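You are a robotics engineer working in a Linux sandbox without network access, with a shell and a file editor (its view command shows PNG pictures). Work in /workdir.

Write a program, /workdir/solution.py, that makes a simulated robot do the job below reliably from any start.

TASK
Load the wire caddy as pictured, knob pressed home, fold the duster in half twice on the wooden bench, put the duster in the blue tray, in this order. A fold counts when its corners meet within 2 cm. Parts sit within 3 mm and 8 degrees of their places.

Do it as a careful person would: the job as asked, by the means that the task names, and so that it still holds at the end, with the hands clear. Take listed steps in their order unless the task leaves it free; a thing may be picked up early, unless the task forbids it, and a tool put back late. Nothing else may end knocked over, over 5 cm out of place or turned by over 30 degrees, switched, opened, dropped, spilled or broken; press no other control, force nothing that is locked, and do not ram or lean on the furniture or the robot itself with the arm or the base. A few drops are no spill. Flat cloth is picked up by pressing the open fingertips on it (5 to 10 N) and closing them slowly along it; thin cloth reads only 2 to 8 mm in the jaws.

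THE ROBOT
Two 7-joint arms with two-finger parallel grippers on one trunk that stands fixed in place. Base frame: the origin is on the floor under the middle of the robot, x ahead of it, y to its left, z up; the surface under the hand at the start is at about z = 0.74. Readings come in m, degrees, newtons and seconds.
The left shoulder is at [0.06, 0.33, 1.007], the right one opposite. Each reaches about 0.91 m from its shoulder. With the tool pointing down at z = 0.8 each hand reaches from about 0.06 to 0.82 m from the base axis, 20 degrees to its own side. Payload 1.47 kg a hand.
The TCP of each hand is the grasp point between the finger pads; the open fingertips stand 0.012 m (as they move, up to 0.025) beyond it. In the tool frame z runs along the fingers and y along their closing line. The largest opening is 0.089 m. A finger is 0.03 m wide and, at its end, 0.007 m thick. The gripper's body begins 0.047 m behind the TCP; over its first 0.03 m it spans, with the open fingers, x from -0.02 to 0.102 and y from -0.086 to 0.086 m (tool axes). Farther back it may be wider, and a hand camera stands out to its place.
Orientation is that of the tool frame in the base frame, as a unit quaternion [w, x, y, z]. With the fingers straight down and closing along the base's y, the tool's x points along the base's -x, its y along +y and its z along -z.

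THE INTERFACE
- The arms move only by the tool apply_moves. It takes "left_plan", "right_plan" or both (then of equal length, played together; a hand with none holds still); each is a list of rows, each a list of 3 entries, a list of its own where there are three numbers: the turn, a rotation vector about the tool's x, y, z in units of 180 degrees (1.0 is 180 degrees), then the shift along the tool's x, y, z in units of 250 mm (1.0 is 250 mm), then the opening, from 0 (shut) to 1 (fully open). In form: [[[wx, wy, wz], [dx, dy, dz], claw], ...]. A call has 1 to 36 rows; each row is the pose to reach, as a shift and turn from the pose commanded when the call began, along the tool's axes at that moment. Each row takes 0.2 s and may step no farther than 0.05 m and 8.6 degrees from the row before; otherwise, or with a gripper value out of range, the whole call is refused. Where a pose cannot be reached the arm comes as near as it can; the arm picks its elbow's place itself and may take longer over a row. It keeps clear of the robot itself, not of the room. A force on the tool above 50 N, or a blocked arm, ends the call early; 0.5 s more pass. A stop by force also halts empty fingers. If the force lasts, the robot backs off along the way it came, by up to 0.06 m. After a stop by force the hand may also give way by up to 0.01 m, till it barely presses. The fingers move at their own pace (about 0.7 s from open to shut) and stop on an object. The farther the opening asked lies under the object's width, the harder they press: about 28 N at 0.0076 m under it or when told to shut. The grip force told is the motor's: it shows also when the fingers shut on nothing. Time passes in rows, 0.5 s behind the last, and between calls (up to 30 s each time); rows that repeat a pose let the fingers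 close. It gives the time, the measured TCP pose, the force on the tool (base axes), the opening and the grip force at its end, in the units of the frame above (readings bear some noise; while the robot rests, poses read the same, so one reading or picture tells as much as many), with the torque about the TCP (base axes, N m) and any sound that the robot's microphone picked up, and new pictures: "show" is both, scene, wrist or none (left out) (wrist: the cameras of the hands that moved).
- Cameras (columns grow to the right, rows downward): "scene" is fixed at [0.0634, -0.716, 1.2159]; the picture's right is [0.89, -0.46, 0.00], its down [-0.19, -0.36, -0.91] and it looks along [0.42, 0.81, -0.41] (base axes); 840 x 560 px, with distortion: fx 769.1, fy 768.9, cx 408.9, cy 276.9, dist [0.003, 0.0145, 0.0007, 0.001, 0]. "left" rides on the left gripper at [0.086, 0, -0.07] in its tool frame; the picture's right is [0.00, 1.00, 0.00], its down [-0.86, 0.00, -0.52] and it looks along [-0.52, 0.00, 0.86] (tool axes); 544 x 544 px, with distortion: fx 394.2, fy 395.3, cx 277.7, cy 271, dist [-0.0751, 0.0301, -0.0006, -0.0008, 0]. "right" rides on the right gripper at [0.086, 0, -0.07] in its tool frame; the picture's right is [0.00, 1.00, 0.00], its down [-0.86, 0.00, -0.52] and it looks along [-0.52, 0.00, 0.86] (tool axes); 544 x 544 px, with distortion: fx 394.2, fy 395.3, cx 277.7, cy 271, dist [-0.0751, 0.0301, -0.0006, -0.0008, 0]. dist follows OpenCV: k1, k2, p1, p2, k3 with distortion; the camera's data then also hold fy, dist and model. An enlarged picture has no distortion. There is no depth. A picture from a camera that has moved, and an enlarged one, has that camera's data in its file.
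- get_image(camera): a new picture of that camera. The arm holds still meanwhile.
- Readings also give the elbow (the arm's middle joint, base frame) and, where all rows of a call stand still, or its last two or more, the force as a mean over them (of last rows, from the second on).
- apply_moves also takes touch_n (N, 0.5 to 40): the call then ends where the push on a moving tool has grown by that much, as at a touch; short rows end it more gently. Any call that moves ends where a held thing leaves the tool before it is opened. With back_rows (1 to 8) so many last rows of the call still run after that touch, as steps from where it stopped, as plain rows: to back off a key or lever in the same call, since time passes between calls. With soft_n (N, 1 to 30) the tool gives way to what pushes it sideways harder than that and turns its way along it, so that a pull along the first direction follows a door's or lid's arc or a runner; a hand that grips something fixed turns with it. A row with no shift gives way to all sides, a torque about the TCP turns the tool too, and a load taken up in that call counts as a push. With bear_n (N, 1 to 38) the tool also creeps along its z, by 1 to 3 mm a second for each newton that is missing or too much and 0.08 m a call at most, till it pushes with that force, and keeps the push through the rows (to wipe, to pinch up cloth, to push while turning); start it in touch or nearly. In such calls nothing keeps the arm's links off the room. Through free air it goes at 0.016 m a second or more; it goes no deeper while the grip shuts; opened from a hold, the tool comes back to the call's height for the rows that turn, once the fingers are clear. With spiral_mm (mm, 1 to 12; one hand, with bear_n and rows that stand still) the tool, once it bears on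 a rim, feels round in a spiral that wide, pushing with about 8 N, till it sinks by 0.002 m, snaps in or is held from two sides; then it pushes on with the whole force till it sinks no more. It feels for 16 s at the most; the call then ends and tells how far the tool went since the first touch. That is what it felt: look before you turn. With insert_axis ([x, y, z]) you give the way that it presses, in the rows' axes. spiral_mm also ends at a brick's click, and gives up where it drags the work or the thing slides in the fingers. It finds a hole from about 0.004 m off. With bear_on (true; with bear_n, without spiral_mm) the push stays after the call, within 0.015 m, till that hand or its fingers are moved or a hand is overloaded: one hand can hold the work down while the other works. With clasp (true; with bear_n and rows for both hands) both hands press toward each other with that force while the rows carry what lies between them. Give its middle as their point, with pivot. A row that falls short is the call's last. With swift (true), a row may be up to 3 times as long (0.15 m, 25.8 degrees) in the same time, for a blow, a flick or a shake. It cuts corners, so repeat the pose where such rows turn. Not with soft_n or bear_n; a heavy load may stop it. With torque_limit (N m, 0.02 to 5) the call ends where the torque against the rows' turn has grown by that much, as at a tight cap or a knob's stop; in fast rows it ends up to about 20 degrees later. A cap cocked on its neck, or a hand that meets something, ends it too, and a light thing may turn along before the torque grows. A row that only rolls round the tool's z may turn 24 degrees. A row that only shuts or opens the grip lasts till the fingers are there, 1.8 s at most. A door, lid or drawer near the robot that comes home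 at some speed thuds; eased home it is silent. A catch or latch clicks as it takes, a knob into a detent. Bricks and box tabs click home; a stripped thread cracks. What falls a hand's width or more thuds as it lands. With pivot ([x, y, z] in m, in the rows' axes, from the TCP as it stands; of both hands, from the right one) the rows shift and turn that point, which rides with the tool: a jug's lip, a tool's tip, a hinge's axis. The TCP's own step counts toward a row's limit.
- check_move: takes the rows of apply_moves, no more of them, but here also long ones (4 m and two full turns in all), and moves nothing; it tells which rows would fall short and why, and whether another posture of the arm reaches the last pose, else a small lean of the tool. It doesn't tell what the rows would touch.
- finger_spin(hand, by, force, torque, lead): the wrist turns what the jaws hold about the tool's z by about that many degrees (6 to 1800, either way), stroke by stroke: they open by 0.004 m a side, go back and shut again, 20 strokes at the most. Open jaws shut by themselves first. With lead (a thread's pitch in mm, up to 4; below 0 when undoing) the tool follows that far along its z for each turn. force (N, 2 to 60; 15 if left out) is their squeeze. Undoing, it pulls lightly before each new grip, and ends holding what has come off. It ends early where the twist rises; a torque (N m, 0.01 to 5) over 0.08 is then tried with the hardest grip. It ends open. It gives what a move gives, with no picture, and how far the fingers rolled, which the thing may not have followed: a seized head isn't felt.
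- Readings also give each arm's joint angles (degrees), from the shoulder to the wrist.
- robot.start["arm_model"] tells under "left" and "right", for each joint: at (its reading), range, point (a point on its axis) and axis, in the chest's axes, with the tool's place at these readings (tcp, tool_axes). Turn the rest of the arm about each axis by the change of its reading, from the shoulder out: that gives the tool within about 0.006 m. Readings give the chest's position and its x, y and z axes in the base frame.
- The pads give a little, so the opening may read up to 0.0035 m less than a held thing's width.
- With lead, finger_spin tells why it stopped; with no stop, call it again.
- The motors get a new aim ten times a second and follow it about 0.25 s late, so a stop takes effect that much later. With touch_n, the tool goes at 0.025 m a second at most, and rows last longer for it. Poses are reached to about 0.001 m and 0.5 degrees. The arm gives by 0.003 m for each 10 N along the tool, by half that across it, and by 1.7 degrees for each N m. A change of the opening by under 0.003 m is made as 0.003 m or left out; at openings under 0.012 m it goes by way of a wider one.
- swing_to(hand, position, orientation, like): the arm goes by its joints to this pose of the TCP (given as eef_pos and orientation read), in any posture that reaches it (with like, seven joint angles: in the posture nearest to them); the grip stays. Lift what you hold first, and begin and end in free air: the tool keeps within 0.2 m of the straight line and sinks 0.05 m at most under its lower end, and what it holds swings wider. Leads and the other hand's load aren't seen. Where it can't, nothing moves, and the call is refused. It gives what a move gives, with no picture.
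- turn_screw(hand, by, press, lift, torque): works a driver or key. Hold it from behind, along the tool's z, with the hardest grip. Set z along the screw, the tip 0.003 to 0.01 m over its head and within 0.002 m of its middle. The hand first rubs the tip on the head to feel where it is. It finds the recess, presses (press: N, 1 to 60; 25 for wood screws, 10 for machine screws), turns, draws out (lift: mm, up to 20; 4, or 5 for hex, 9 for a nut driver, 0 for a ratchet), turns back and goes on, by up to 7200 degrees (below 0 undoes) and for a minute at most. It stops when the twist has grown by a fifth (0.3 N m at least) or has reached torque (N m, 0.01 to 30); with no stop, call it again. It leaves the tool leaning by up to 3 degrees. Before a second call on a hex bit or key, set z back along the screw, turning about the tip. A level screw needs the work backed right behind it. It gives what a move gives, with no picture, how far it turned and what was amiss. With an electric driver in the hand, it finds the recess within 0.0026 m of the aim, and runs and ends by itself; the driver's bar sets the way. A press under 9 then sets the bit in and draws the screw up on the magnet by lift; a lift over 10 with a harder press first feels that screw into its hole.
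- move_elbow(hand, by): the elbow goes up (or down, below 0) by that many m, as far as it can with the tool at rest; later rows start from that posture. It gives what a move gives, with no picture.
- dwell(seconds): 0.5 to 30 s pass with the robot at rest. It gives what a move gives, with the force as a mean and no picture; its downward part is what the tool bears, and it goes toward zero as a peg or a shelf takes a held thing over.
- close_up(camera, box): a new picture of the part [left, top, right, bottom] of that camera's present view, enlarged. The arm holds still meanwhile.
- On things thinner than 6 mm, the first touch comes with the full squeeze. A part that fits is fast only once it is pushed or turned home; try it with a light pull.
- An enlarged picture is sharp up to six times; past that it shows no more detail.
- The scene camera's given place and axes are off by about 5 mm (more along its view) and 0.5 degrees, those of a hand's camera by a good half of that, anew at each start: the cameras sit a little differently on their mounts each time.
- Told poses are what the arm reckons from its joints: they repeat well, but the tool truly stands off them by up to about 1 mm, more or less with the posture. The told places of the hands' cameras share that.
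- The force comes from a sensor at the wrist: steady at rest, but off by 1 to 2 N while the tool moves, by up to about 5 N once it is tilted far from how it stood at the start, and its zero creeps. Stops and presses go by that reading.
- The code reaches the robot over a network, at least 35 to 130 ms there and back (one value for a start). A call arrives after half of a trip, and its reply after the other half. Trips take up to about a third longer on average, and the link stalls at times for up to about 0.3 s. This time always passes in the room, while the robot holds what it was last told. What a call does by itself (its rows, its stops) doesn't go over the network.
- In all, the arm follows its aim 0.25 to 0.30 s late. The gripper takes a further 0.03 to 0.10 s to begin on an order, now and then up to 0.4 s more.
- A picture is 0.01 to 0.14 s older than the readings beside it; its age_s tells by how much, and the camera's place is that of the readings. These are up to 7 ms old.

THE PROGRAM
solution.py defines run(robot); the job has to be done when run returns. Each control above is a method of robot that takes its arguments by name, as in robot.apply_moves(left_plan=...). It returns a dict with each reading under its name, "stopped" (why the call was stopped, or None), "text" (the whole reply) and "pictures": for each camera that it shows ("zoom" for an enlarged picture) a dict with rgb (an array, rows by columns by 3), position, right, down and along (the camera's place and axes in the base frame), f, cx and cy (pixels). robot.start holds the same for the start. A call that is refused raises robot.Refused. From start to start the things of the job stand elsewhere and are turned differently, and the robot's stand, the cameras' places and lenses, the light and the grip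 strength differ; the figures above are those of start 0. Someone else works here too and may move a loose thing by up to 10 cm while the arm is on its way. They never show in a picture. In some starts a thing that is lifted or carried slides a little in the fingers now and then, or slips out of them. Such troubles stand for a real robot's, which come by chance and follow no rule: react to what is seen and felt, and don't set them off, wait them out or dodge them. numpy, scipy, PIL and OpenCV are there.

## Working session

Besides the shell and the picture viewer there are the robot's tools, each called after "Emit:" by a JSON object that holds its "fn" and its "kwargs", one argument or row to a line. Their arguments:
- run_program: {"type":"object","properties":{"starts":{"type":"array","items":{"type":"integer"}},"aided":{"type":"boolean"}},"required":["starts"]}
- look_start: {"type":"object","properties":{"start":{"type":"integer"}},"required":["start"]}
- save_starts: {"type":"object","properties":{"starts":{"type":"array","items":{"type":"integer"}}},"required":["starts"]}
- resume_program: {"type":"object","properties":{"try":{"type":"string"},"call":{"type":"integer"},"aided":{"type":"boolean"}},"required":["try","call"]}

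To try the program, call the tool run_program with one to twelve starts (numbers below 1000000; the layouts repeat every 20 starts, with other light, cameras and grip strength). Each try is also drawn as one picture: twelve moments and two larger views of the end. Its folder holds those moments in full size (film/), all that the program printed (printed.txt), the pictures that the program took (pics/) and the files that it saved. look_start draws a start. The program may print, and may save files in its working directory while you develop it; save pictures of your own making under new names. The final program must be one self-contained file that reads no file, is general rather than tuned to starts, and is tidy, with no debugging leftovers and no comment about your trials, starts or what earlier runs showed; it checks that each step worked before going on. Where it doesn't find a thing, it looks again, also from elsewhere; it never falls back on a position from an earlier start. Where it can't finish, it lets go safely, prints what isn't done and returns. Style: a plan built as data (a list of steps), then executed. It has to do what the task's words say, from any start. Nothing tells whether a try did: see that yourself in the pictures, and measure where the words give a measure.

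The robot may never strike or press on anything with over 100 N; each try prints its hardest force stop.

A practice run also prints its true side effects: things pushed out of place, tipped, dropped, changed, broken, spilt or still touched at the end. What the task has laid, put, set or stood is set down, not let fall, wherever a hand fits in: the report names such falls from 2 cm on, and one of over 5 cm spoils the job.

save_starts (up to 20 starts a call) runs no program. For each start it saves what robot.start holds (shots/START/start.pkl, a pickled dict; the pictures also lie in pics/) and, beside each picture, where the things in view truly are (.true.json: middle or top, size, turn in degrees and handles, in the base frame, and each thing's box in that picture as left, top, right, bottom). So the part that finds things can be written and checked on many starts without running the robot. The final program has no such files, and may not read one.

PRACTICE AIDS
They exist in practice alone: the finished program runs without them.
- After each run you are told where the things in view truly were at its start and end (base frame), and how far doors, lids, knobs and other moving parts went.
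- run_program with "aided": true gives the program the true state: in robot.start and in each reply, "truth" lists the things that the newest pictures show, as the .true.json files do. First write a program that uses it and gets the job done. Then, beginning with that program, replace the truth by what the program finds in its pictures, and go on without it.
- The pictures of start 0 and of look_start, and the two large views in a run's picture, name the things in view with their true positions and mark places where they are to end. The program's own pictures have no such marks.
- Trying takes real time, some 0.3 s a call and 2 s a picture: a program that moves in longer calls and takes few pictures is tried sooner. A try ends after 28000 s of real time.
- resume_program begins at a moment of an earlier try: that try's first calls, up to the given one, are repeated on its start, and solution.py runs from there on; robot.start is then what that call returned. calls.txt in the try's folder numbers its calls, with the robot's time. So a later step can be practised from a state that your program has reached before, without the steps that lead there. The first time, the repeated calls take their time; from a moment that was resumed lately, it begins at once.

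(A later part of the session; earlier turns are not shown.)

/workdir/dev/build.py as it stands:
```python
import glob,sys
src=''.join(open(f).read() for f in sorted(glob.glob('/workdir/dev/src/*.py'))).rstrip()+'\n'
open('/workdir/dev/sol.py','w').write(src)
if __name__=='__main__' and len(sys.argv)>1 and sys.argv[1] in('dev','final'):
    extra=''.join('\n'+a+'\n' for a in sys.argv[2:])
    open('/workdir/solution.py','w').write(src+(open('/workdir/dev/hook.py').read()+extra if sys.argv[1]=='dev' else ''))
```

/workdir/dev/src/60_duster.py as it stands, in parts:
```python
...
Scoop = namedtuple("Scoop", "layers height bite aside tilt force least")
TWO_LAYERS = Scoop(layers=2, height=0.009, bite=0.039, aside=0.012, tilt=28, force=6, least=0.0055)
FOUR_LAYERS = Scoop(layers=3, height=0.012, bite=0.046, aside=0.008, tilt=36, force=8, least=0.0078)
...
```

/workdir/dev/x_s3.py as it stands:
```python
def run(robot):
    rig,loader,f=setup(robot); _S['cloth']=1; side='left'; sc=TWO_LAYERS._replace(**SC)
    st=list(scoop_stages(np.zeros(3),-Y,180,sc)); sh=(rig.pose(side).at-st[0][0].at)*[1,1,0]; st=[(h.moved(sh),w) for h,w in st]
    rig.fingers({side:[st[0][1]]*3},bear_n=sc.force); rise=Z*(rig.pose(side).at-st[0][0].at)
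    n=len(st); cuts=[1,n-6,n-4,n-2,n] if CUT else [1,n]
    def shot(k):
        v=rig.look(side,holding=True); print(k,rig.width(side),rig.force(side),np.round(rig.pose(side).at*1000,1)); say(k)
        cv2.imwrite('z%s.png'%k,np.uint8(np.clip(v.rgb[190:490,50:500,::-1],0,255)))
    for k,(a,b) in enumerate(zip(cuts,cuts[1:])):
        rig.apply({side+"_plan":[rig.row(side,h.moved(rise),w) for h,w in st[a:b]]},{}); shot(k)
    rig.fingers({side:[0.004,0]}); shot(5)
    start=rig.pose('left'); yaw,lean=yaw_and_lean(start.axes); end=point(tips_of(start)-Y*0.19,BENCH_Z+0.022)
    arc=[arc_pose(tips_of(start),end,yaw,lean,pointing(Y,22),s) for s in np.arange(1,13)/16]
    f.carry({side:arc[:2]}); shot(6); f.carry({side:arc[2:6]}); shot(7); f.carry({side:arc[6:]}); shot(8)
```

```bash
cd /workdir/dev; cat hook.py; cat x_s2.py; cat x_m5.py; cat qs.py; ls /workdir/runs | tail -30
```

```text
# ======== DEV HOOK ========
import pickle as _pk, time as _tm, functools as _ft, traceback as _tb
_S = {'n': 0, 'rig': None, 'truth': None, 'views': [], 't0': _tm.time()}
def _log(*a):
    t = _S['rig'].state['time_s'] if _S['rig'] else 0
    open('log.txt', 'a').write('%6.1f ' % t + ' '.join(_fmt(x) for x in a) + '\n')
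def _fmt(x):
    if isinstance(x, Pose):
        if x.axes[2, 2] < 0:
            y, l = yaw_and_lean(x.axes); return '<%.1f %.1f %.1f y%.0f l%.1f,%.1f>' % (*(x.at * 1000), y, l[0], l[1])
        l = lean_of(x.axes[:, 2]); return '(%.1f %.1f %.1f h%.1f l%.1f,%.1f)' % (*(x.at * 1000), heading(x.axes[:, 0]), l[0], l[1])
    if isinstance(x, View): return 'V%d' % x.n
    if isinstance(x, np.ndarray): return str(np.round(x, 4).tolist()) if x.size < 14 else 'arr%s' % (x.shape,)
    if isinstance(x, (float, np.floating)): return '%.4g' % x
    if isinstance(x, (list, tuple)): return '[' + ' '.join(_fmt(y) for y in x[:8]) + ']'
    if isinstance(x, (Jig, Loader, Rig, Folder)): return ''
    if isinstance(x, Cloth): return 'Cloth %s size %s sides %s area %.4f cr %.3f' % (_fmt(x.frame), np.round(x.size * 1000), np.round(x.sides().ravel() * 1000), x.area, x.creased)
    if isinstance(x, (Drum, Bar)): return x.colour
    return str(x)
def _wrap(cls, name, args=True):
    f = getattr(cls, name) if cls else globals()[name]
    @_ft.wraps(f)
    def g(*a, **k):
        try: r = f(*a, **k)
        except Setback as e:
            if not getattr(e, 'seen', 0): _log('!!', name, 'SETBACK', e); e.seen = 1
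            raise
        _log(name, *(a if args else [x for x in a[1:2] if not isinstance(x, Cloth)]), '->', r); return r
    setattr(cls, name, g) if cls else globals().__setitem__(name, g)
_init = Rig.__init__
def _i(self, robot): _init(self, _Proxy(robot)); _S['rig'] = self
Rig.__init__ = _i
class _Proxy:
    def __init__(self, robot): self._r = robot
    def __getattr__(self, k): return getattr(self._r, k)
    def get_image(self, camera):
        r = self._r.get_image(camera=camera); _S['n'] += 1; _S['truth'] = r.get('truth'); _S['pic'] = r['pictures'][camera]; return r
_look = Rig.look
def _l(self, side, holding=False, board=None):
    v = _look(self, side, holding, board); v.n = _S['n']; m = self.mounts[side]
    _S['views'].append(dict(n=v.n, side=side, pic={k: x for k, x in _S['pic'].items() if k != 'rgb'}, tool=(v.tool.at, v.tool.axes), mount=(m.at, m.axes),
        width=None if holding else self.width(side), gain=self.gains[side], truth=_S['truth'], t=self.state['time_s']))
    _pk.dump(_S['views'], open('views.pkl', 'wb'))
    d = [t for t in _S['truth'] or [] if t['name'] == 'duster']
    if d and _S.get('cloth'): _log('  V%d' % v.n, side, 'TRUE', [[round(c * 1000) for c in p] for p in d[0]['own_corners']].__repr__(), d[0]['lies_open'], d[0]['top_z'])
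    return v
Rig.look = _l
def _report(tag, self, sides, k):
    s = self.state
    _log('  ', tag, *[x for h in sides for x in (h[0], self.pose(h), 'F%s w%.1f' % (s[h + '_ft_force'], s[h + '_gripper_width'] * 1000), 'J%d,%d,%d' % tuple(s[h + '_joint angles'][:3]))], k or '',
         (s['stopped'] or '')[:90], *[key[:40] + ':' + str(s[key])[:110] for key in s if 'reach' in key or 'sound' in key or 'spiral' in key or 'heard' in key])
_play = Rig.play
def _p(self, ways, step=ROW_STEP, **k):
    r = _play(self, ways, step, **k); _report('mv', self, ways, k)
    for h in ways:
        if r and not self.is_at(h, ways[h][-1], 0.003): _log('     OFF', h, ways[h][-1], self.state[h + '_joint angles'], self.state['text'][-200:] if 0 else '')
    return r
Rig.play = _p
_sw = Rig.swing
def _s(self, side, goal): _sw(self, side, goal); _report('SWING', self, [side], '')
Rig.swing = _s
_fing = Rig.fingers
def _f(self, o, *a, **k):
    _fing(self, o, *a, **k); _report('fg', self, o, k)
    if 'spiral_mm' in k: _log(self.state['text'][:400].replace('\n', ' | '))
Rig.fingers = _f
for _c, _n in ((Drum, 'find'), (Bar, 'find')):
    def _mk(f):
        def g(self, view, *a):
            r = f(self, view, *a); msg = ''
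            if r is not None:
                T = [t for t in _S['truth'] or [] if t['name'] in ('wire reel', 'knob', 'top bar')]
                if T:
                    t = min(T, key=lambda t: length(r.at - t['centre'])); msg = 'err %s tilt %s' % (np.round((r.at - t['centre']) * 1000, 1), t['tilt'])
                msg += ' r%.2f' % rate(view, self.shape, r)
            _log('find', self, view, r, msg); return r
        return g
    setattr(_c, _n, _mk(getattr(_c, _n)))
for _n in ('best_grip', 'measure_hold', 'rise_over', 'lower_onto', 'take', 'set_down', 'load', 'press_knob', 'find_jig', 'put_on'): _wrap(Loader, _n, False)
_wrap(None, 'find_caddy'); _wrap(None, 'find_mount', False); _wrap(Rig, 'reaches')
_mc = Loader.measure_caddy
def _m(self): _mc(self); _log('caddy', self.jig.caddy, [t['centre'] for t in _S['truth'] or [] if t['name'] == 'wire caddy'])
Loader.measure_caddy = _m
for _n in ('corner_grip', 'see', 'lay_out', 'shake_out', 'drag', 'unfold', 'trail', 'come_down', 'pinch', 'fold_over', 'fold_once', 'fold_twice', 'put_in_tray', 'spread', 'scoop', 'check_tray'):
    if _n != 'spot': _wrap(Folder, _n, False)
_wrap(None, 'find_tray', False); _wrap(Cloth, 'is_block', True); _wrap(Cloth, 'shows_in', False)
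_es = Folder.edge_shift
def _e(*a): r = _es(*a); _log('edge_shift', a[1], r); return r
Folder.edge_shift = staticmethod(_e)
_co = attempt
def attempt(step, worker, refusal):
    _S['cloth'] = step.worker != 'loader'
    _log('=== STEP', step.title, 'real %.0f' % (_tm.time() - _S['t0']))
    r = _co(step, worker, refusal)
    if r: _log('!! FAILED', repr(r))
    return r
_run = run
def run(robot):
    try: _run(robot)
    except Exception:
        _log('!! CRASH', _tb.format_exc()); raise
    _log('=== END real %.0f' % (_tm.time() - _S['t0']))
_ho = Folder.holding
def _h(self, sides, least=PINCH_WIDTH):
    side = list(sides)[0]
    if PEEK and self.rig.pose(side).at[2] > 0.95: self.rig.look(side)
    _ho(self, sides, least)
Folder.holding = _h
PEEK = 0
ROUNDS=3
def truth(name='duster'):
    return ([t for t in _S['truth'] or [] if t['name']==name]+[None])[0]
def cycles(self):
    rig=self.rig; k0=int(abs(rig.mounts['left'].at[0])*1e6)
    for c in range(N):
        k=(k0+c)%len(VARS); sc=TWO_LAYERS._replace(least=0,**VARS[k])
        cloth=self.see(2); left=cloth.frame.axes[:,1]
        H=np.array(truth()['own_corners']); o=np.argsort(H@left)[2:]; o=sorted(o,key=lambda i:-H[i,2])
        if not cloth.is_block(HALF,0.02): _log('TR notblock'); return
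        self.scoop(cloth,'left',-left,sc); w=rig.width('left'); F=rig.force('left')[2]
        start=rig.pose('left'); yaw,lean=yaw_and_lean(start.axes)
        end=point(cloth.rim(-left,tips_of(start))+left*0.041,BENCH_Z+0.022)
        arc=[arc_pose(tips_of(start),end,yaw,lean,pointing(left,22),s) for s in np.arange(1,13)/16]
        self.carry({'left':arc}); rig.look('left'); M=np.array(truth()['own_corners'])[o]-tips_of(rig.pose('left'))
        _log('TR c%d v%d x%.0f pre %.0f z%.1f F%.1f w%.1f air %.1f L3 %.0f,%.0f L4 %.0f,%.0f'%(c,k,start.at[0]*1000,(H[o[0]]-H[o[1]])@left*1000,start.at[2]*1000,F,w*1000,rig.width('left')*1000,M[0]@left*1000,M[0,2]*1000,M[1]@left*1000,M[1,2]*1000))
        self.carry({'left':arc[::-1][1:]+[start.moved(Z*0.005+left*0.004)]})
        upper=rig.pose('left').axes[:,1]*np.sign(rig.pose('left').axes[2,1])
        rig.fingers({'left':[0.016,0.024,0.030]},{'left':[upper*s for s in (0.002,0.006,0.009)]})
        self.release(['left'],0.030)
Folder.cycles=cycles
one=lambda s,n=2: s._replace(attempts=n)
PLAN=PLAN[:1]+[one(s) for s in PLAN[10:12]]+[Step('cycles','folder','cycles',(),1)]
def offs(tag,frame,extra=''):
    d=truth(); c=np.array(d['own_corners']); c=frame.into(c)[[1,2,3,0]]; z=c[:,2]-.74; y0=c[0,1]; c=(c-c[0])*1000
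    print(tag,'L1 %.0f'%(y0*1000),'y',np.int32(np.round(c[1:,1])),'x',np.int32(np.round(c[1:,0])),'z',np.int32(np.round(z*1000)),'=%.0f'%length((c[:,None]-c)[...,:2]).max(),'top',d['top_z'],extra)
def transfer(f,cloth,place,P):
    rig=f.rig; sc=FOUR_LAYERS._replace(**P['sc']); off=P.get('off',0.012); side='right'
    ahead,inward=cloth.frame.axes[:,0],cloth.frame.axes[:,1]
    stages = list(scoop_stages(cloth.rim(-inward, cloth.frame.at - ahead * off), inward, heading(-ahead), sc))
    f.come_down(cloth, {side: stages[0][0]}, stages[0][1], sc.layers, 14)
    rig.fingers({side: [stages[0][1]] * 3}, bear_n=sc.force)
    rise = Z * (rig.pose(side).at - stages[0][0].at); F=rig.force(side)[2]
    rig.apply({side + "_plan": [rig.row(side, hand.moved(rise), width) for hand, width in stages[1:]]}, {})
    rig.fingers({side: [0.004, 0]}); w=rig.width('right')
    if VERB: rig.look(side); offs('  grip',cloth.frame)
    f.carry({"right": [rig.pose("right").moved(rise) for rise in ([0, 0.03, 0.07], [0, 0.04, 0.14])]}, 0.025)
    at=lambda y,h: by_tips(place.out([-off,y,h]),heading(-place.axes[:,0]),pointing(place.axes[:,1],P['tilt']))
    f.carry({'right':[at(P['path'][0][0],0.15)]},0.025); w2=rig.width('right')
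    if VERB: rig.look(side); offs('  hang',cloth.frame)
    f.carry({'right':[at(*p) for p in P['path']]},0.012)
    if VERB: rig.look(side); offs('  down',place)
    f.last_seen=place.at
    upper = rig.pose("right").axes[:, 1] * np.sign(rig.pose("right").axes[2, 1])
    rig.fingers({"right": [0.016, 0.024, 0.030]}, {"right": [upper * shift for shift in (0.002, 0.006, 0.009)]})
    f.release(["right"], 0.030)
    return 'rise %.1f F%.1f w%.1f %.1f'%(rise[2]*1000,F,w*1000,w2*1000)
def trial(f,PS):
    cloth=f.see(3); offs('start',cloth.frame); home=Pose(point(cloth.frame.at,BENCH_Z),cloth.frame.axes)
    for P in PS:
        e=transfer(f,cloth,home,P); cloth=f.see(3); offs('after',cloth.frame,e+' s%s'%np.round(cloth.sides()[1]*1000))
        if not cloth.is_block(QUARTER): break
P0=[(0.06,0.10),(-0.02,0.025),(-0.033,0.014)]

def truth(name='duster'):
    return ([t for t in _S['truth'] or [] if t['name']==name]+[None])[0]
def print(*a): _log('TR',*a)
ROUNDS=4; VERB=0
def more(self):
    k=int(abs(self.rig.mounts['left'].at[0])*1e6)%len(VARS); _log('VARIANT',str(k)); trial(self,VARS[k])
Folder.more=more
one=lambda s,n=2: s._replace(attempts=n)
PLAN=PLAN[:1]+[one(s) for s in PLAN[10:13]]+[Step('more','folder','more',(),1)]+[one(s,1) for s in PLAN[13:]]
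import sys,glob,re,numpy as np,ast
# per start: offsets of L2,L3,L4 from L1 along the packet's y at each QUARTER check, scoop widths
for d in sorted(sum((glob.glob('/workdir/runs/'+p) for p in sys.argv[1].split(',')),[])):
    L=open(d+'/log.txt').read().split('\n'); out=d[-7:].lstrip('start_')+' '; last=None
    for i,l in enumerate(L):
        m=re.search(r'TRUE (\[\[.*\]\])',l)
        if m: last=np.array(ast.literal_eval(m[1]))
        if 'VARIANT' in l: out+=re.sub(r"[ ']",'',l[14:])+' '
        if 'SWING' in l and float(l[:6])>10: out+='SW '
        if 'FAILED' in l: out+='FAIL(%s) '%l[17:60]
        if ' scoop ' in l and '->' in l: out+='w%s '%re.findall(r' w([\d.]+)',L[i-1])[0]
        if 'is_block' in l and '0.269 0.269' not in l:
            h=np.radians(float(re.search(r' h(-?[\d.]+)',l)[1])); R=np.array([[np.cos(h),np.sin(h)],[-np.sin(h),np.cos(h)]])
            c=last[:,:2]@R.T; ok='' if 'True' in l else '!'
            sd=re.search(r'sides \[(.*?)\]',l)[1].replace('.','').split()
            if '0.138 0.27]' in l:
                D=np.linalg.norm(last[:,None]-last,axis=-1)+999*np.eye(4); out+='H%s%.0f '%(ok,D.min(1).max())
            else:
                o=np.argsort(last[:,2]); o=[1,2,3,0] if d[-1]=='x' else ORDER if 'ORDER' in dir() and ORDER is not None else o
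                ORDER=o; c=c[o]-c[o[0]]
                out+='Q%s%s x%.0f s%s/%s =%.0f | '%(ok,np.int32(np.round(c[1:,1])),np.ptp(c[:,0]),sd[2],sd[3],np.linalg.norm(c[:,None]-c,axis=-1).max())
    ORDER=None
    print(out)
025_start137
025_start139
026_start134
027_start134
028_start134
029_start134
030_start140
030_start141
030_start143
030_start144
030_start145
030_start146
030_start147
030_start150
030_start152
030_start158
030_start167
030_start170
031_start180
031_start181
031_start186
031_start190
031_start196
031_start200
031_start201
031_start206
031_start210
031_start216
032_start146
033_start146
```

```bash
cd /workdir/dev; python3 exp.py '030_start146*' x_s3.py "SC={'height':0.007,'force':7};CUT=0" && tail -5 /workdir/solution.py; sed -n 168,180p /workdir/runs/030_start146*/calls.txt | cut -c1-200
```

```text
    start=rig.pose('left'); yaw,lean=yaw_and_lean(start.axes); end=point(tips_of(start)-Y*0.19,BENCH_Z+0.022)
    arc=[arc_pose(tips_of(start),end,yaw,lean,pointing(Y,22),s) for s in np.arange(1,13)/16]
    f.carry({side:arc[:2]}); shot(6); f.carry({side:arc[2:6]}); shot(7); f.carry({side:arc[6:]}); shot(8)

SC={'height':0.007,'force':7};CUT=0
168 335.3 s apply_moves
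169 335.4 s get_image
170 338.8 s apply_moves
171 338.9 s get_image
172 340.0 s apply_moves
173 341.6 s apply_moves
174 342.8 s apply_moves
175 345.6 s apply_moves
176 346.8 s apply_moves
177 350.1 s apply_moves
178 350.2 s get_image
179 352.5 s apply_moves
180 354.1 s apply_moves
```

Emit:
{"fn": "resume_program", "kwargs": {
  "try": "030_start146",
  "call": 173,
  "aided": true
}}

```text
start 146: the program ran to its end; ended at 353 s after 11 calls; force stops 0; side effects: dust cloth is still touched; picture: runs/034_start146/film.png
truly, at the start (base frame, m): wire reel middle [0.408, 0.529, 0.763], turned -90.0 degrees; wire reel middle [0.432, 0.345, 0.763], turned -145.0 degrees; wire reel middle [0.342, 0.588, 0.76], turned -42.0 degrees; wire reel middle [0.408, 0.445, 0.763], turned -90.0 degrees; wire reel middle [0.299, 0.357, 0.763], turned 57.0 degrees; wire reel middle [0.317, 0.469, 0.763], turned -100.0 degrees; top bar middle [0.469, 0.467, 0.758], turned -90.0 degrees; knob middle [0.522, 0.316, 0.759], turned 46.0 degrees; duster middle [0.46, 0.151, 0.758], its own corners [[0.4, 0.165, 0.743], [0.442, 0.083, 0.743], [0.553, 0.069, 0.743], [0.481, 0.3, 0.746]], 44% lying open; wooden bench top [0.645, 0.165, 0.74], turned -90.0 degrees; blue tray top [0.383, -0.193, 0.744], turned -92.0 degrees; wire caddy leaflet middle [0.716, 0.169, 0.873], turned -93.0 degrees; wire caddy board middle [0.44, 0.445, 0.748], turned -90.0 degrees; wire caddy middle [0.545, 0.445, 0.793], turned -90.0 degrees; red plug middle [0.519, 0.626, 0.746], turned -1.0 degrees; red plug middle [0.561, 0.626, 0.746], turned -179.0 degrees
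truly, at the end (base frame, m): wire reel middle [0.545, 0.512, 0.775], turned -89.0 degrees; wire reel middle [0.546, 0.446, 0.775], turned -144.0 degrees; wire reel middle [0.546, 0.38, 0.775], turned -45.0 degrees; wire reel middle [0.545, 0.511, 0.799], turned -90.0 degrees; wire reel middle [0.546, 0.446, 0.799], turned 57.0 degrees; wire reel middle [0.545, 0.38, 0.799], turned -100.0 degrees; top bar middle [0.545, 0.446, 0.818], turned -90.0 degrees; knob middle [0.545, 0.446, 0.834], turned -164.0 degrees; duster middle [0.349, 0.069, 0.769], its own corners [[0.301, 0.081, 0.825], [0.288, -0.005, 0.744], [0.287, -0.005, 0.75], [0.296, 0.075, 0.834]], 25% lying open; wooden bench top [0.645, 0.165, 0.74], turned -90.0 degrees; blue tray top [0.383, -0.193, 0.744], turned -92.0 degrees; blue tray middle [0.383, -0.193, 0.752], turned -92.0 degrees; wire caddy leaflet middle [0.716, 0.169, 0.873], turned -93.0 degrees; wire caddy board middle [0.44, 0.445, 0.748], turned -90.0 degrees; wire caddy middle [0.545, 0.446, 0.793], turned -90.0 degrees
0 0.0099 [0.5 0.5 3. ] [342.3 235.  767.8]
0 [[307, 251, 743], [288, -5, 744], [287, -5, 750], [298, 250, 752]] spread 257 2d 257 0.46 0.765
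5 0.0087 [ 0.  -0.6  4.6] [342.  234.3 767.5]
5 [[307, 249, 744], [288, -5, 744], [287, -5, 750], [298, 249, 754]] spread 255 2d 255 0.46 0.764
6 0.0084 [-0.3  0.2 -0.7] [340.8 224.8 798.6]
6 [[303, 241, 776], [288, -5, 744], [287, -5, 750], [296, 241, 784]] spread 249 2d 247 0.45 0.796
7 0.0081 [ 0.  -0.3 -1. ] [342.1 168.  849. ]
7 [[302, 187, 829], [288, -5, 744], [287, -5, 750], [297, 186, 837]] spread 213 2d 193 0.35 0.845
8 0.0077 [-0.1  0.4 -0.3] [342.9  55.1 840.7]
8 [[301, 81, 824], [288, -5, 744], [287, -5, 750], [296, 74, 834]] spread 120 2d 87 0.25 0.838
```

```bash
cd /workdir/dev; grep -n -A22 'STEP duster folded twice' /workdir/runs/030_start141/log.txt | cut -c1-220 | head -40; grep -n -A14 'STEP duster folded twice' /workdir/runs/030_start146/log.txt | cut -c1-220 | head -20
```

```text
318: 387.2 === STEP duster folded twice real 909
319- 390.4    mv r <330.7 -470.1 1019.7 y170 l0.0,0.1> F[0.5, -0.1, 0.1] w36.4 J31,-50,-41  
320- 393.4    mv l <363.9 19.2 1096.5 y180 l-0.3,-20.9> F[0.1, 0.5, -0.5] w88.8 J37,-20,13  
321- 393.4   V48 left TRUE [[290, 154, 747], [293, -112, 744], [290, -111, 750], [287, 148, 753]] 0.52 0.76
322- 393.4 see 2 -> Cloth (354.8 18.6 0.0 h0.5 l0.0,0.0) size [138. 273.] sides [137. 137. 271. 266.] area 0.0365 cr 0.000
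323- 393.4 is_block Cloth (354.8 18.6 0.0 h0.5 l0.0,0.0) size [138. 273.] sides [137. 137. 271. 266.] area 0.0365 cr 0.000 [0.138 0.27] -> True
324- 396.7    mv l <342.9 141.5 827.9 y-179 l-8.9,-0.5> F[0.4, 0.3, -0.2] w50.0 J41,-13,-10  
325- 396.7   V49 left TRUE [[290, 154, 747], [293, -112, 744], [290, -111, 750], [287, 148, 753]] 0.52 0.76
326- 396.7 shows_in V49 -> True
327- 397.9    mv l <341.0 140.5 791.7 y-179 l-9.1,-0.1> F[-0.1, 0.7, -0.3] w50.0 J43,-6,-11  
328- 399.5    mv l <342.4 140.7 768.5 y-180 l-9.1,-0.1> F[-0.1, 0.6, 0.0] w50.0 J45,0,-11 {'touch_n': 12} 
329- 399.5 come_down -> None
330- 400.7    fg l <342.4 140.6 767.2 y-180 l-8.8,-0.0> F[-3.0, 2.7, 8.6] w50.8 J45,0,-11 {'bear_n': 6} 
331- 404.8    fg l <341.7 129.3 767.4 y-180 l-28.7,-0.2> F[-1.3, 1.0, 4.7] w8.8 J41,1,-12  
332- 404.8 scoop -> None
333- 407.8    mv l <342.9 -50.6 838.5 y-180 l9.4,-0.1> F[-0.1, 0.9, 0.5] w6.4 J44,16,11  
334- 407.8   V50 left TRUE [[306, -22, 793], [292, -110, 744], [289, -109, 750], [296, -30, 823]] 0.25 0.835
335- 407.8 edge_shift [0.3437, -0.1163, 0.0] -0.004
336- 410.2    mv l <343.8 -81.3 786.4 y-180 l22.3,0.3> F[0.7, 0.8, 3.9] w6.4 J51,34,9  
337- 411.8    fg l <343.7 -80.9 785.4 y-180 l22.3,0.3> F[-0.4, 1.1, 1.1] w36.4 J51,34,9  
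338- 414.1    mv l <343.0 -99.0 899.6 y-180 l22.3,0.3> F[-0.4, 1.3, 0.8] w36.4 J52,28,10  
339- 414.1 fold_over -> None
340- 414.1 fold_twice -> None
270: 324.7 === STEP duster folded twice real 771
271- 328.1    mv r <330.5 -471.0 1020.9 y170 l0.1,-0.0> F[0.1, -0.4, -0.3] w35.7 J123,37,-157  
272- 332.3    SWING r <330.6 -470.9 1021.3 y170 l0.2,-0.0> F[0.6, -0.2, -0.6] w35.7 J-2,-36,-19  
273- 335.3    mv l <362.7 122.3 1096.2 y180 l0.1,-21.2> F[-0.4, 0.1, 0.4] w88.3 J22,-36,14  
274- 335.3   V44 left TRUE [[289, 260, 747], [289, -7, 744], [287, -7, 750], [286, 253, 752]] 0.5 0.76
275- 335.3 see 2 -> Cloth (353.9 123.6 0.0 h0.0 l0.0,0.0) size [139. 273.] sides [137. 136. 272. 267.] area 0.0364 cr 0.000
276- 335.3 is_block Cloth (353.9 123.6 0.0 h0.0 l0.0,0.0) size [139. 273.] sides [137. 136. 272. 267.] area 0.0364 cr 0.000 [0.138 0.27] -> True
277- 338.8    mv l <339.8 246.5 827.7 y-180 l-9.2,-0.2> F[0.5, -0.2, -0.9] w49.6 J24,-22,-14  
278- 338.8   V45 left TRUE [[289, 260, 747], [289, -7, 744], [287, -7, 750], [286, 253, 752]] 0.5 0.76
279- 338.8 shows_in V45 -> True
280- 340.0    mv l <342.5 245.5 792.3 y180 l-9.1,0.1> F[-0.2, 0.4, -1.5] w49.6 J28,-13,-16  
281- 341.6    mv l <341.9 246.9 768.1 y-180 l-9.1,-0.0> F[-0.1, -0.4, 0.0] w49.6 J32,-7,-18 {'touch_n': 12} 
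282- 341.6 come_down -> None
283- 342.8    fg l <341.8 246.4 767.3 y-180 l-8.8,-0.1> F[-1.5, 0.6, 4.7] w49.9 J32,-7,-18 {'bear_n': 6} 
284- 346.8    fg l <341.6 234.9 767.8 y180 l-28.6,0.1> F[-0.9, -0.1, 3.5] w8.7 J37,-3,-31  
```

```bash
cd /workdir/dev; grep -n ' 399\.[3-7] s' /workdir/runs/030_start141/calls.txt; python3 exp.py '030_start141*' x_s3.py "SC={'height':0.007,'force':7};CUT=0"
```

```text
214:214 399.5 s apply_moves
```

Emit:
{"fn": "resume_program", "kwargs": {
  "try": "030_start141",
  "call": 214,
  "aided": true
}}

```text
start 141: the program ran to its end; ended at 411 s after 12 calls; force stops 0; side effects: dust cloth is still touched; picture: runs/035_start141/film.png
truly, at the start (base frame, m): wire reel middle [0.408, 0.429, 0.763], turned -90.0 degrees; wire reel middle [0.449, 0.491, 0.759], turned -2.0 degrees; wire reel middle [0.408, 0.345, 0.763], turned -90.0 degrees; wire reel middle [0.373, 0.247, 0.763], turned 178.0 degrees; wire reel middle [0.299, 0.364, 0.763], turned 95.0 degrees; top bar middle [0.469, 0.367, 0.758], turned -90.0 degrees; knob middle [0.365, 0.489, 0.75], turned 2.0 degrees; duster middle [0.46, 0.051, 0.758], its own corners [[0.4, 0.065, 0.743], [0.442, -0.017, 0.743], [0.553, -0.031, 0.743], [0.481, 0.2, 0.746]], 44% lying open; wooden bench top [0.645, 0.065, 0.74], turned -90.0 degrees; blue tray top [0.398, -0.299, 0.744], turned -88.0 degrees; wire caddy board middle [0.44, 0.345, 0.748], turned -90.0 degrees; wire caddy middle [0.545, 0.345, 0.793], turned -90.0 degrees; red plug middle [0.519, 0.526, 0.746], turned -1.0 degrees; red plug middle [0.561, 0.526, 0.746], turned -179.0 degrees; black plug middle [0.594, 0.526, 0.746], turned -1.0 degrees; black plug middle [0.636, 0.526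, 0.746], turned -179.0 degrees
truly, at the end (base frame, m): wire reel middle [0.545, 0.411, 0.775], turned -90.0 degrees; wire reel middle [0.545, 0.345, 0.775], turned -2.0 degrees; wire reel middle [0.546, 0.28, 0.775], turned 179.0 degrees; wire reel middle [0.546, 0.411, 0.799], turned -89.0 degrees; wire reel middle [0.545, 0.345, 0.799], turned 179.0 degrees; wire reel middle [0.546, 0.28, 0.799], turned 95.0 degrees; top bar middle [0.546, 0.345, 0.818], turned -90.0 degrees; duster middle [0.351, -0.036, 0.768], its own corners [[0.301, -0.024, 0.824], [0.292, -0.111, 0.744], [0.289, -0.11, 0.75], [0.301, -0.028, 0.836]], 27% lying open; wooden bench top [0.645, 0.065, 0.74], turned -90.0 degrees; blue tray top [0.398, -0.299, 0.744], turned -88.0 degrees; blue tray middle [0.398, -0.299, 0.752], turned -88.0 degrees; wire caddy leaflet middle [0.707, 0.031, 0.873], turned -90.0 degrees; wire caddy board middle [0.44, 0.345, 0.748], turned -90.0 degrees
0 0.0112 [0.3 2.9 4.7] [343.2 128.7 767.8]
0 [[307, 146, 743], [292, -111, 744], [289, -110, 750], [300, 146, 752]] spread 257 2d 257 0.48 0.765
5 0.0092 [0.  1.  4.8] [342.7 127.8 767.6]
5 [[308, 145, 743], [292, -111, 744], [289, -110, 750], [301, 145, 752]] spread 257 2d 256 0.48 0.765
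6 0.0084 [-0.2  0.  -0.8] [342.3 118.6 798.5]
6 [[307, 137, 771], [292, -111, 744], [289, -110, 750], [302, 138, 780]] spread 252 2d 249 0.47 0.795
7 0.0084 [ 0.   0.3 -0.3] [342.6  61.8 848.8]
7 [[305, 84, 825], [292, -111, 744], [289, -110, 750], [302, 84, 836]] spread 216 2d 195 0.37 0.848
8 0.0076 [0.  1.1 0.7] [342.7 -51.  840.9]
8 [[301, -24, 824], [292, -111, 744], [289, -110, 750], [301, -28, 836]] spread 124 2d 87 0.27 0.84
```

```bash
cd /workdir/dev; cat x_m4.py; sed -i 's/TWO_LAYERS = Scoop(layers=2, height=0.009, bite=0.039, aside=0.012, tilt=28, force=6, least=0.0055)/TWO_LAYERS = Scoop(layers=2, height=0.007, bite=0.039, aside=0.012, tilt=28, force=7, least=0.0055)/' src/60_duster.py; python3 qs.py '030_*'; grep -h 'TR c' /workdir/runs/031_*/log.txt | grep ' v1 ' | cut -c8-120; cat f3.py
```

```text
ROUNDS=4
def vary(self):
    global TWO_LAYERS, FOUR_LAYERS
    k=int(abs(self.rig.mounts['left'].at[0])*1e6)%len(VARS); TWO_LAYERS=TWO_LAYERS._replace(**VARS[k][0]); FOUR_LAYERS=FOUR_LAYERS._replace(**VARS[k][1]); _log('VARIANT',str(VARS[k]))
Folder.vary=vary
one=lambda s,n=2: s._replace(attempts=n)
PLAN=PLAN[:1]+[Step('vary','folder','vary',(),1)]+[one(s) for s in PLAN[10:13]]+[one(s,1) for s in PLAN[13:]]
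140 FAIL(Setback('the fingers did not close on the t) SW SW H8 w9.2 SW Q[ 2  1 13] x6 s133/137 =14 | w13.3 SW Q[-4 -4 11] x7 s131/136 =16 | 
141 H9 w8.8 SW Q[  1 -22  -9] x4 s141/147 =23 | FAIL(Setback('the duster is not in the fingers')) 
143 FAIL(Setback('the fingers did not close on the r) FAIL(Setback('the knob is not on its post')) FAIL(Setback('the knob is no longer where it was) FAIL(Setback('the left hand does not reach [0.83) FAIL(Setback('the left hand does not reach [0.83) FAIL(Setback('the left hand does not reach [0.83) FAIL(Setback('the left hand does not reach [0.83) 
144 FAIL(Setback('the left hand was stopped on its w) FAIL(Setback('the orange reel slipped out of the) H9 w9.2 Q[ 3  0 11] x4 s133/137 =11 | w13.2 Q[-6 -5  8] x4 s130/135 =15 | 
145 FAIL(Setback('the top bar slipped out of the fin) FAIL(Setback('the hands were stopped (stopped in) SW SW H17 w8.7 SW Q[ 6 -2 17] x5 s134/141 =19 | w12.0 Q[-2 -6 12] x10 s130/138 =21 | 
146 SW H9 w8.7 Q[  0 -19 -11] x2 s140/143 =19 | w8.1 SW Q[-58 -45 -46] x59 s139/147 =82 | 
147 FAIL(Setback('the red reel slipped out of the fi) FAIL(Setback('the yellow reel slipped out of the) SW H9 w9.2 SW Q[ 7 -4 12] x5 s133/142 =16 | w12.9 Q[ 1 -6 10] x4 s130/137 =16 | 
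150 SW H9 w9.0 SW Q[ 5 -1 13] x6 s132/139 =14 | w14.1 Q[ 1 -2 12] x6 s129/135 =14 | 
152 FAIL(Setback('the orange reel slipped out of the) SW SW SW H10 w10.3 Q[ 0 -3  8] x3 s133/138 =11 | w13.2 Q[-7 -7  5] x2 s130/136 =12 | 
158 FAIL(Setback('the fingers met something beside t) FAIL(Setback('the blue reel slipped out of the f) FAIL(Setback('the yellow reel slipped out of the) SW H8 w9.7 SW Q[ 4 -2 12] x6 s133/138 =14 | w14.5 Q[-1 -4 12] x4 s130/135 =15 | 
167 SW H9 w9.5 Q[ 3 -3 10] x2 s134/139 =13 | w13.3 Q[-3 -5  8] x1 s131/135 =13 | 
170 FAIL(Setback('the left hand was stopped on its w) FAIL(Setback('the knob is no longer where it was) SW SW H10 w8.8 SW Q[ 1 -4  9] x5 s135/140 =14 | w12.7 Q[-2 -5  8] x2 s132/135 =13 | 
TR c2 v1 x339 pre 7 z766.6 F9.3 w8.4 air 7.7 L3 15,10 L4 14,5
TR c5 v1 x335 pre -12 z767.3 F8.8 w10.5 air 8.7 L3 14,8 L4 17,8
TR c0 v1 x341 pre -13 z766.2 F5.6 w7.1 air 6.4 L3 -14,23 L4 19,9
TR c3 v1 x340 pre 2 z766.6 F8.6 w8.7 air 8.0 L3 15,14 L4 17,8
TR c0 v1 x342 pre -4 z766.4 F23.4 w9.2 air 8.0 L3 15,26 L4 24,10
TR c3 v1 x344 pre 7 z766.3 F4.7 w8.0 air 7.1 L3 16,12 L4 15,7
TR c1 v1 x343 pre -1 z766.5 F5.2 w8.7 air 8.1 L3 18,17 L4 24,9
TR c4 v1 x340 pre 5 z766.6 F8.4 w8.4 air 7.7 L3 16,12 L4 17,7
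TR c2 v1 x341 pre 4 z766.6 F7.6 w10.4 air 10.0 L3 13,14 L4 27,2
TR c5 v1 x341 pre 8 z766.0 F5.4 w6.8 air 4.8 L3 18,9 L4 4,2
TR c0 v1 x341 pre -6 z767.6 F17.6 w10.0 air 10.0 L3 17,23 L4 26,11
TR c3 v1 x342 pre -9 z767.1 F6.4 w8.4 air 8.0 L3 5,10 L4 10,20
TR c2 v1 x344 pre -1 z766.8 F8.1 w9.1 air 7.9 L3 9,26 L4 23,8
TR c5 v1 x343 pre 12 z766.5 F6.2 w7.2 air 6.0 L3 16,12 L4 30,4
TR c1 v1 x343 pre 2 z766.7 F6.3 w8.8 air 7.6 L3 16,18 L4 23,5
TR c4 v1 x340 pre 12 z766.9 F7.6 w9.6 air 8.0 L3 18,7 L4 15,8
TR c0 v1 x339 pre -6 z766.9 F7.4 w9.2 air 8.5 L3 15,24 L4 26,9
TR c3 v1 x338 pre 6 z766.8 F6.4 w8.5 air 8.1 L3 15,12 L4 14,7
TR c1 v1 x341 pre -2 z766.8 F5.4 w8.8 air 7.6 L3 8,20 L4 22,8
TR c4 v1 x342 pre 7 z766.3 F8.1 w8.5 air 7.6 L3 15,10 L4 15,5
import sys,glob,re,numpy as np,ast
rows=[]
for d in sorted(sum((glob.glob('/workdir/runs/'+p) for p in sys.argv[1].split(',')),[])):
    try: L=open(d+'/log.txt').read().split('\n')
    except: continue
    for a in [i for i,l in enumerate(L) if 'STEP duster folded twice' in l]:
      try:
        b=next(i for i,l in enumerate(L) if i>a and ('fold_twice ->' in l or 'FAILED' in l))
        if 'FAILED' in L[b]: continue
        T=lambda l: np.array(ast.literal_eval(re.search(r'TRUE (\[\[.*\]\])',l)[1]),float)
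        S=L[a:b]
        if any('unfold' in l for l in S): continue
        H=T(next(l for l in S if 'TRUE' in l)); Q=T(next(l for l in L[b:] if 'TRUE' in l))
        h=np.radians(float(re.search(r' h(-?[\d.]+)',next(l for l in S if ' see ' in l))[1])); u=np.array([-np.sin(h),np.cos(h),0])
        o=np.argsort(H@u); r=sorted(o[:2],key=lambda k:H[k,2]); l_=sorted(o[2:],key=lambda k:-H[k,2]); o=r+l_; H,Q=H[o],Q[o]
        i=next(i for i,l in enumerate(S) if 'scoop ->' in l)
        P=lambda l:[float(x) for x in re.search(r'<([-\d.]+) ([-\d.]+) ([-\d.]+) y-?\d+ l([-\d.]+).*F\[.*, (.*?)\] w([\d.]+)',l).groups()]
        be,g,m=P(S[i-2]),P(S[i-1]),P(S[i+1])
        rows.append((m[5],d[-12:].replace('_start','/'),'x%.0f y%4.0f'%tuple(g[:2]),'bear z%.1f F%4.1f'%(be[2],be[4]),'end z%.1f F%4.1f w%4.1f'%(g[2],g[4],g[5]),'air w%.1f'%m[5],'pre L3-L4 %3.0f z%s'%((H[2]-H[3])@u,np.int32(H[2:,2]-740)),'Q',np.int32(np.round((Q[1:]-Q[0])@u))))
      except StopIteration: pass
for r in sorted(rows,key=lambda r:r[0]): print(*r[1:])
```

```bash
cd /workdir/dev; python3 build.py dev "VARS=[({'bite':0.042},{})]; INSET={'left':0.009,'right':0.003}" "$(cat x_m4.py)"; tail -12 /workdir/solution.py
```

```text
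Folder.holding = _h
PEEK = 0

VARS=[({'bite':0.042},{})]; INSET={'left':0.009,'right':0.003}

ROUNDS=4
def vary(self):
    global TWO_LAYERS, FOUR_LAYERS
    k=int(abs(self.rig.mounts['left'].at[0])*1e6)%len(VARS); TWO_LAYERS=TWO_LAYERS._replace(**VARS[k][0]); FOUR_LAYERS=FOUR_LAYERS._replace(**VARS[k][1]); _log('VARIANT',str(VARS[k]))
Folder.vary=vary
one=lambda s,n=2: s._replace(attempts=n)
PLAN=PLAN[:1]+[Step('vary','folder','vary',(),1)]+[one(s) for s in PLAN[10:13]]+[one(s,1) for s in PLAN[13:]]
```

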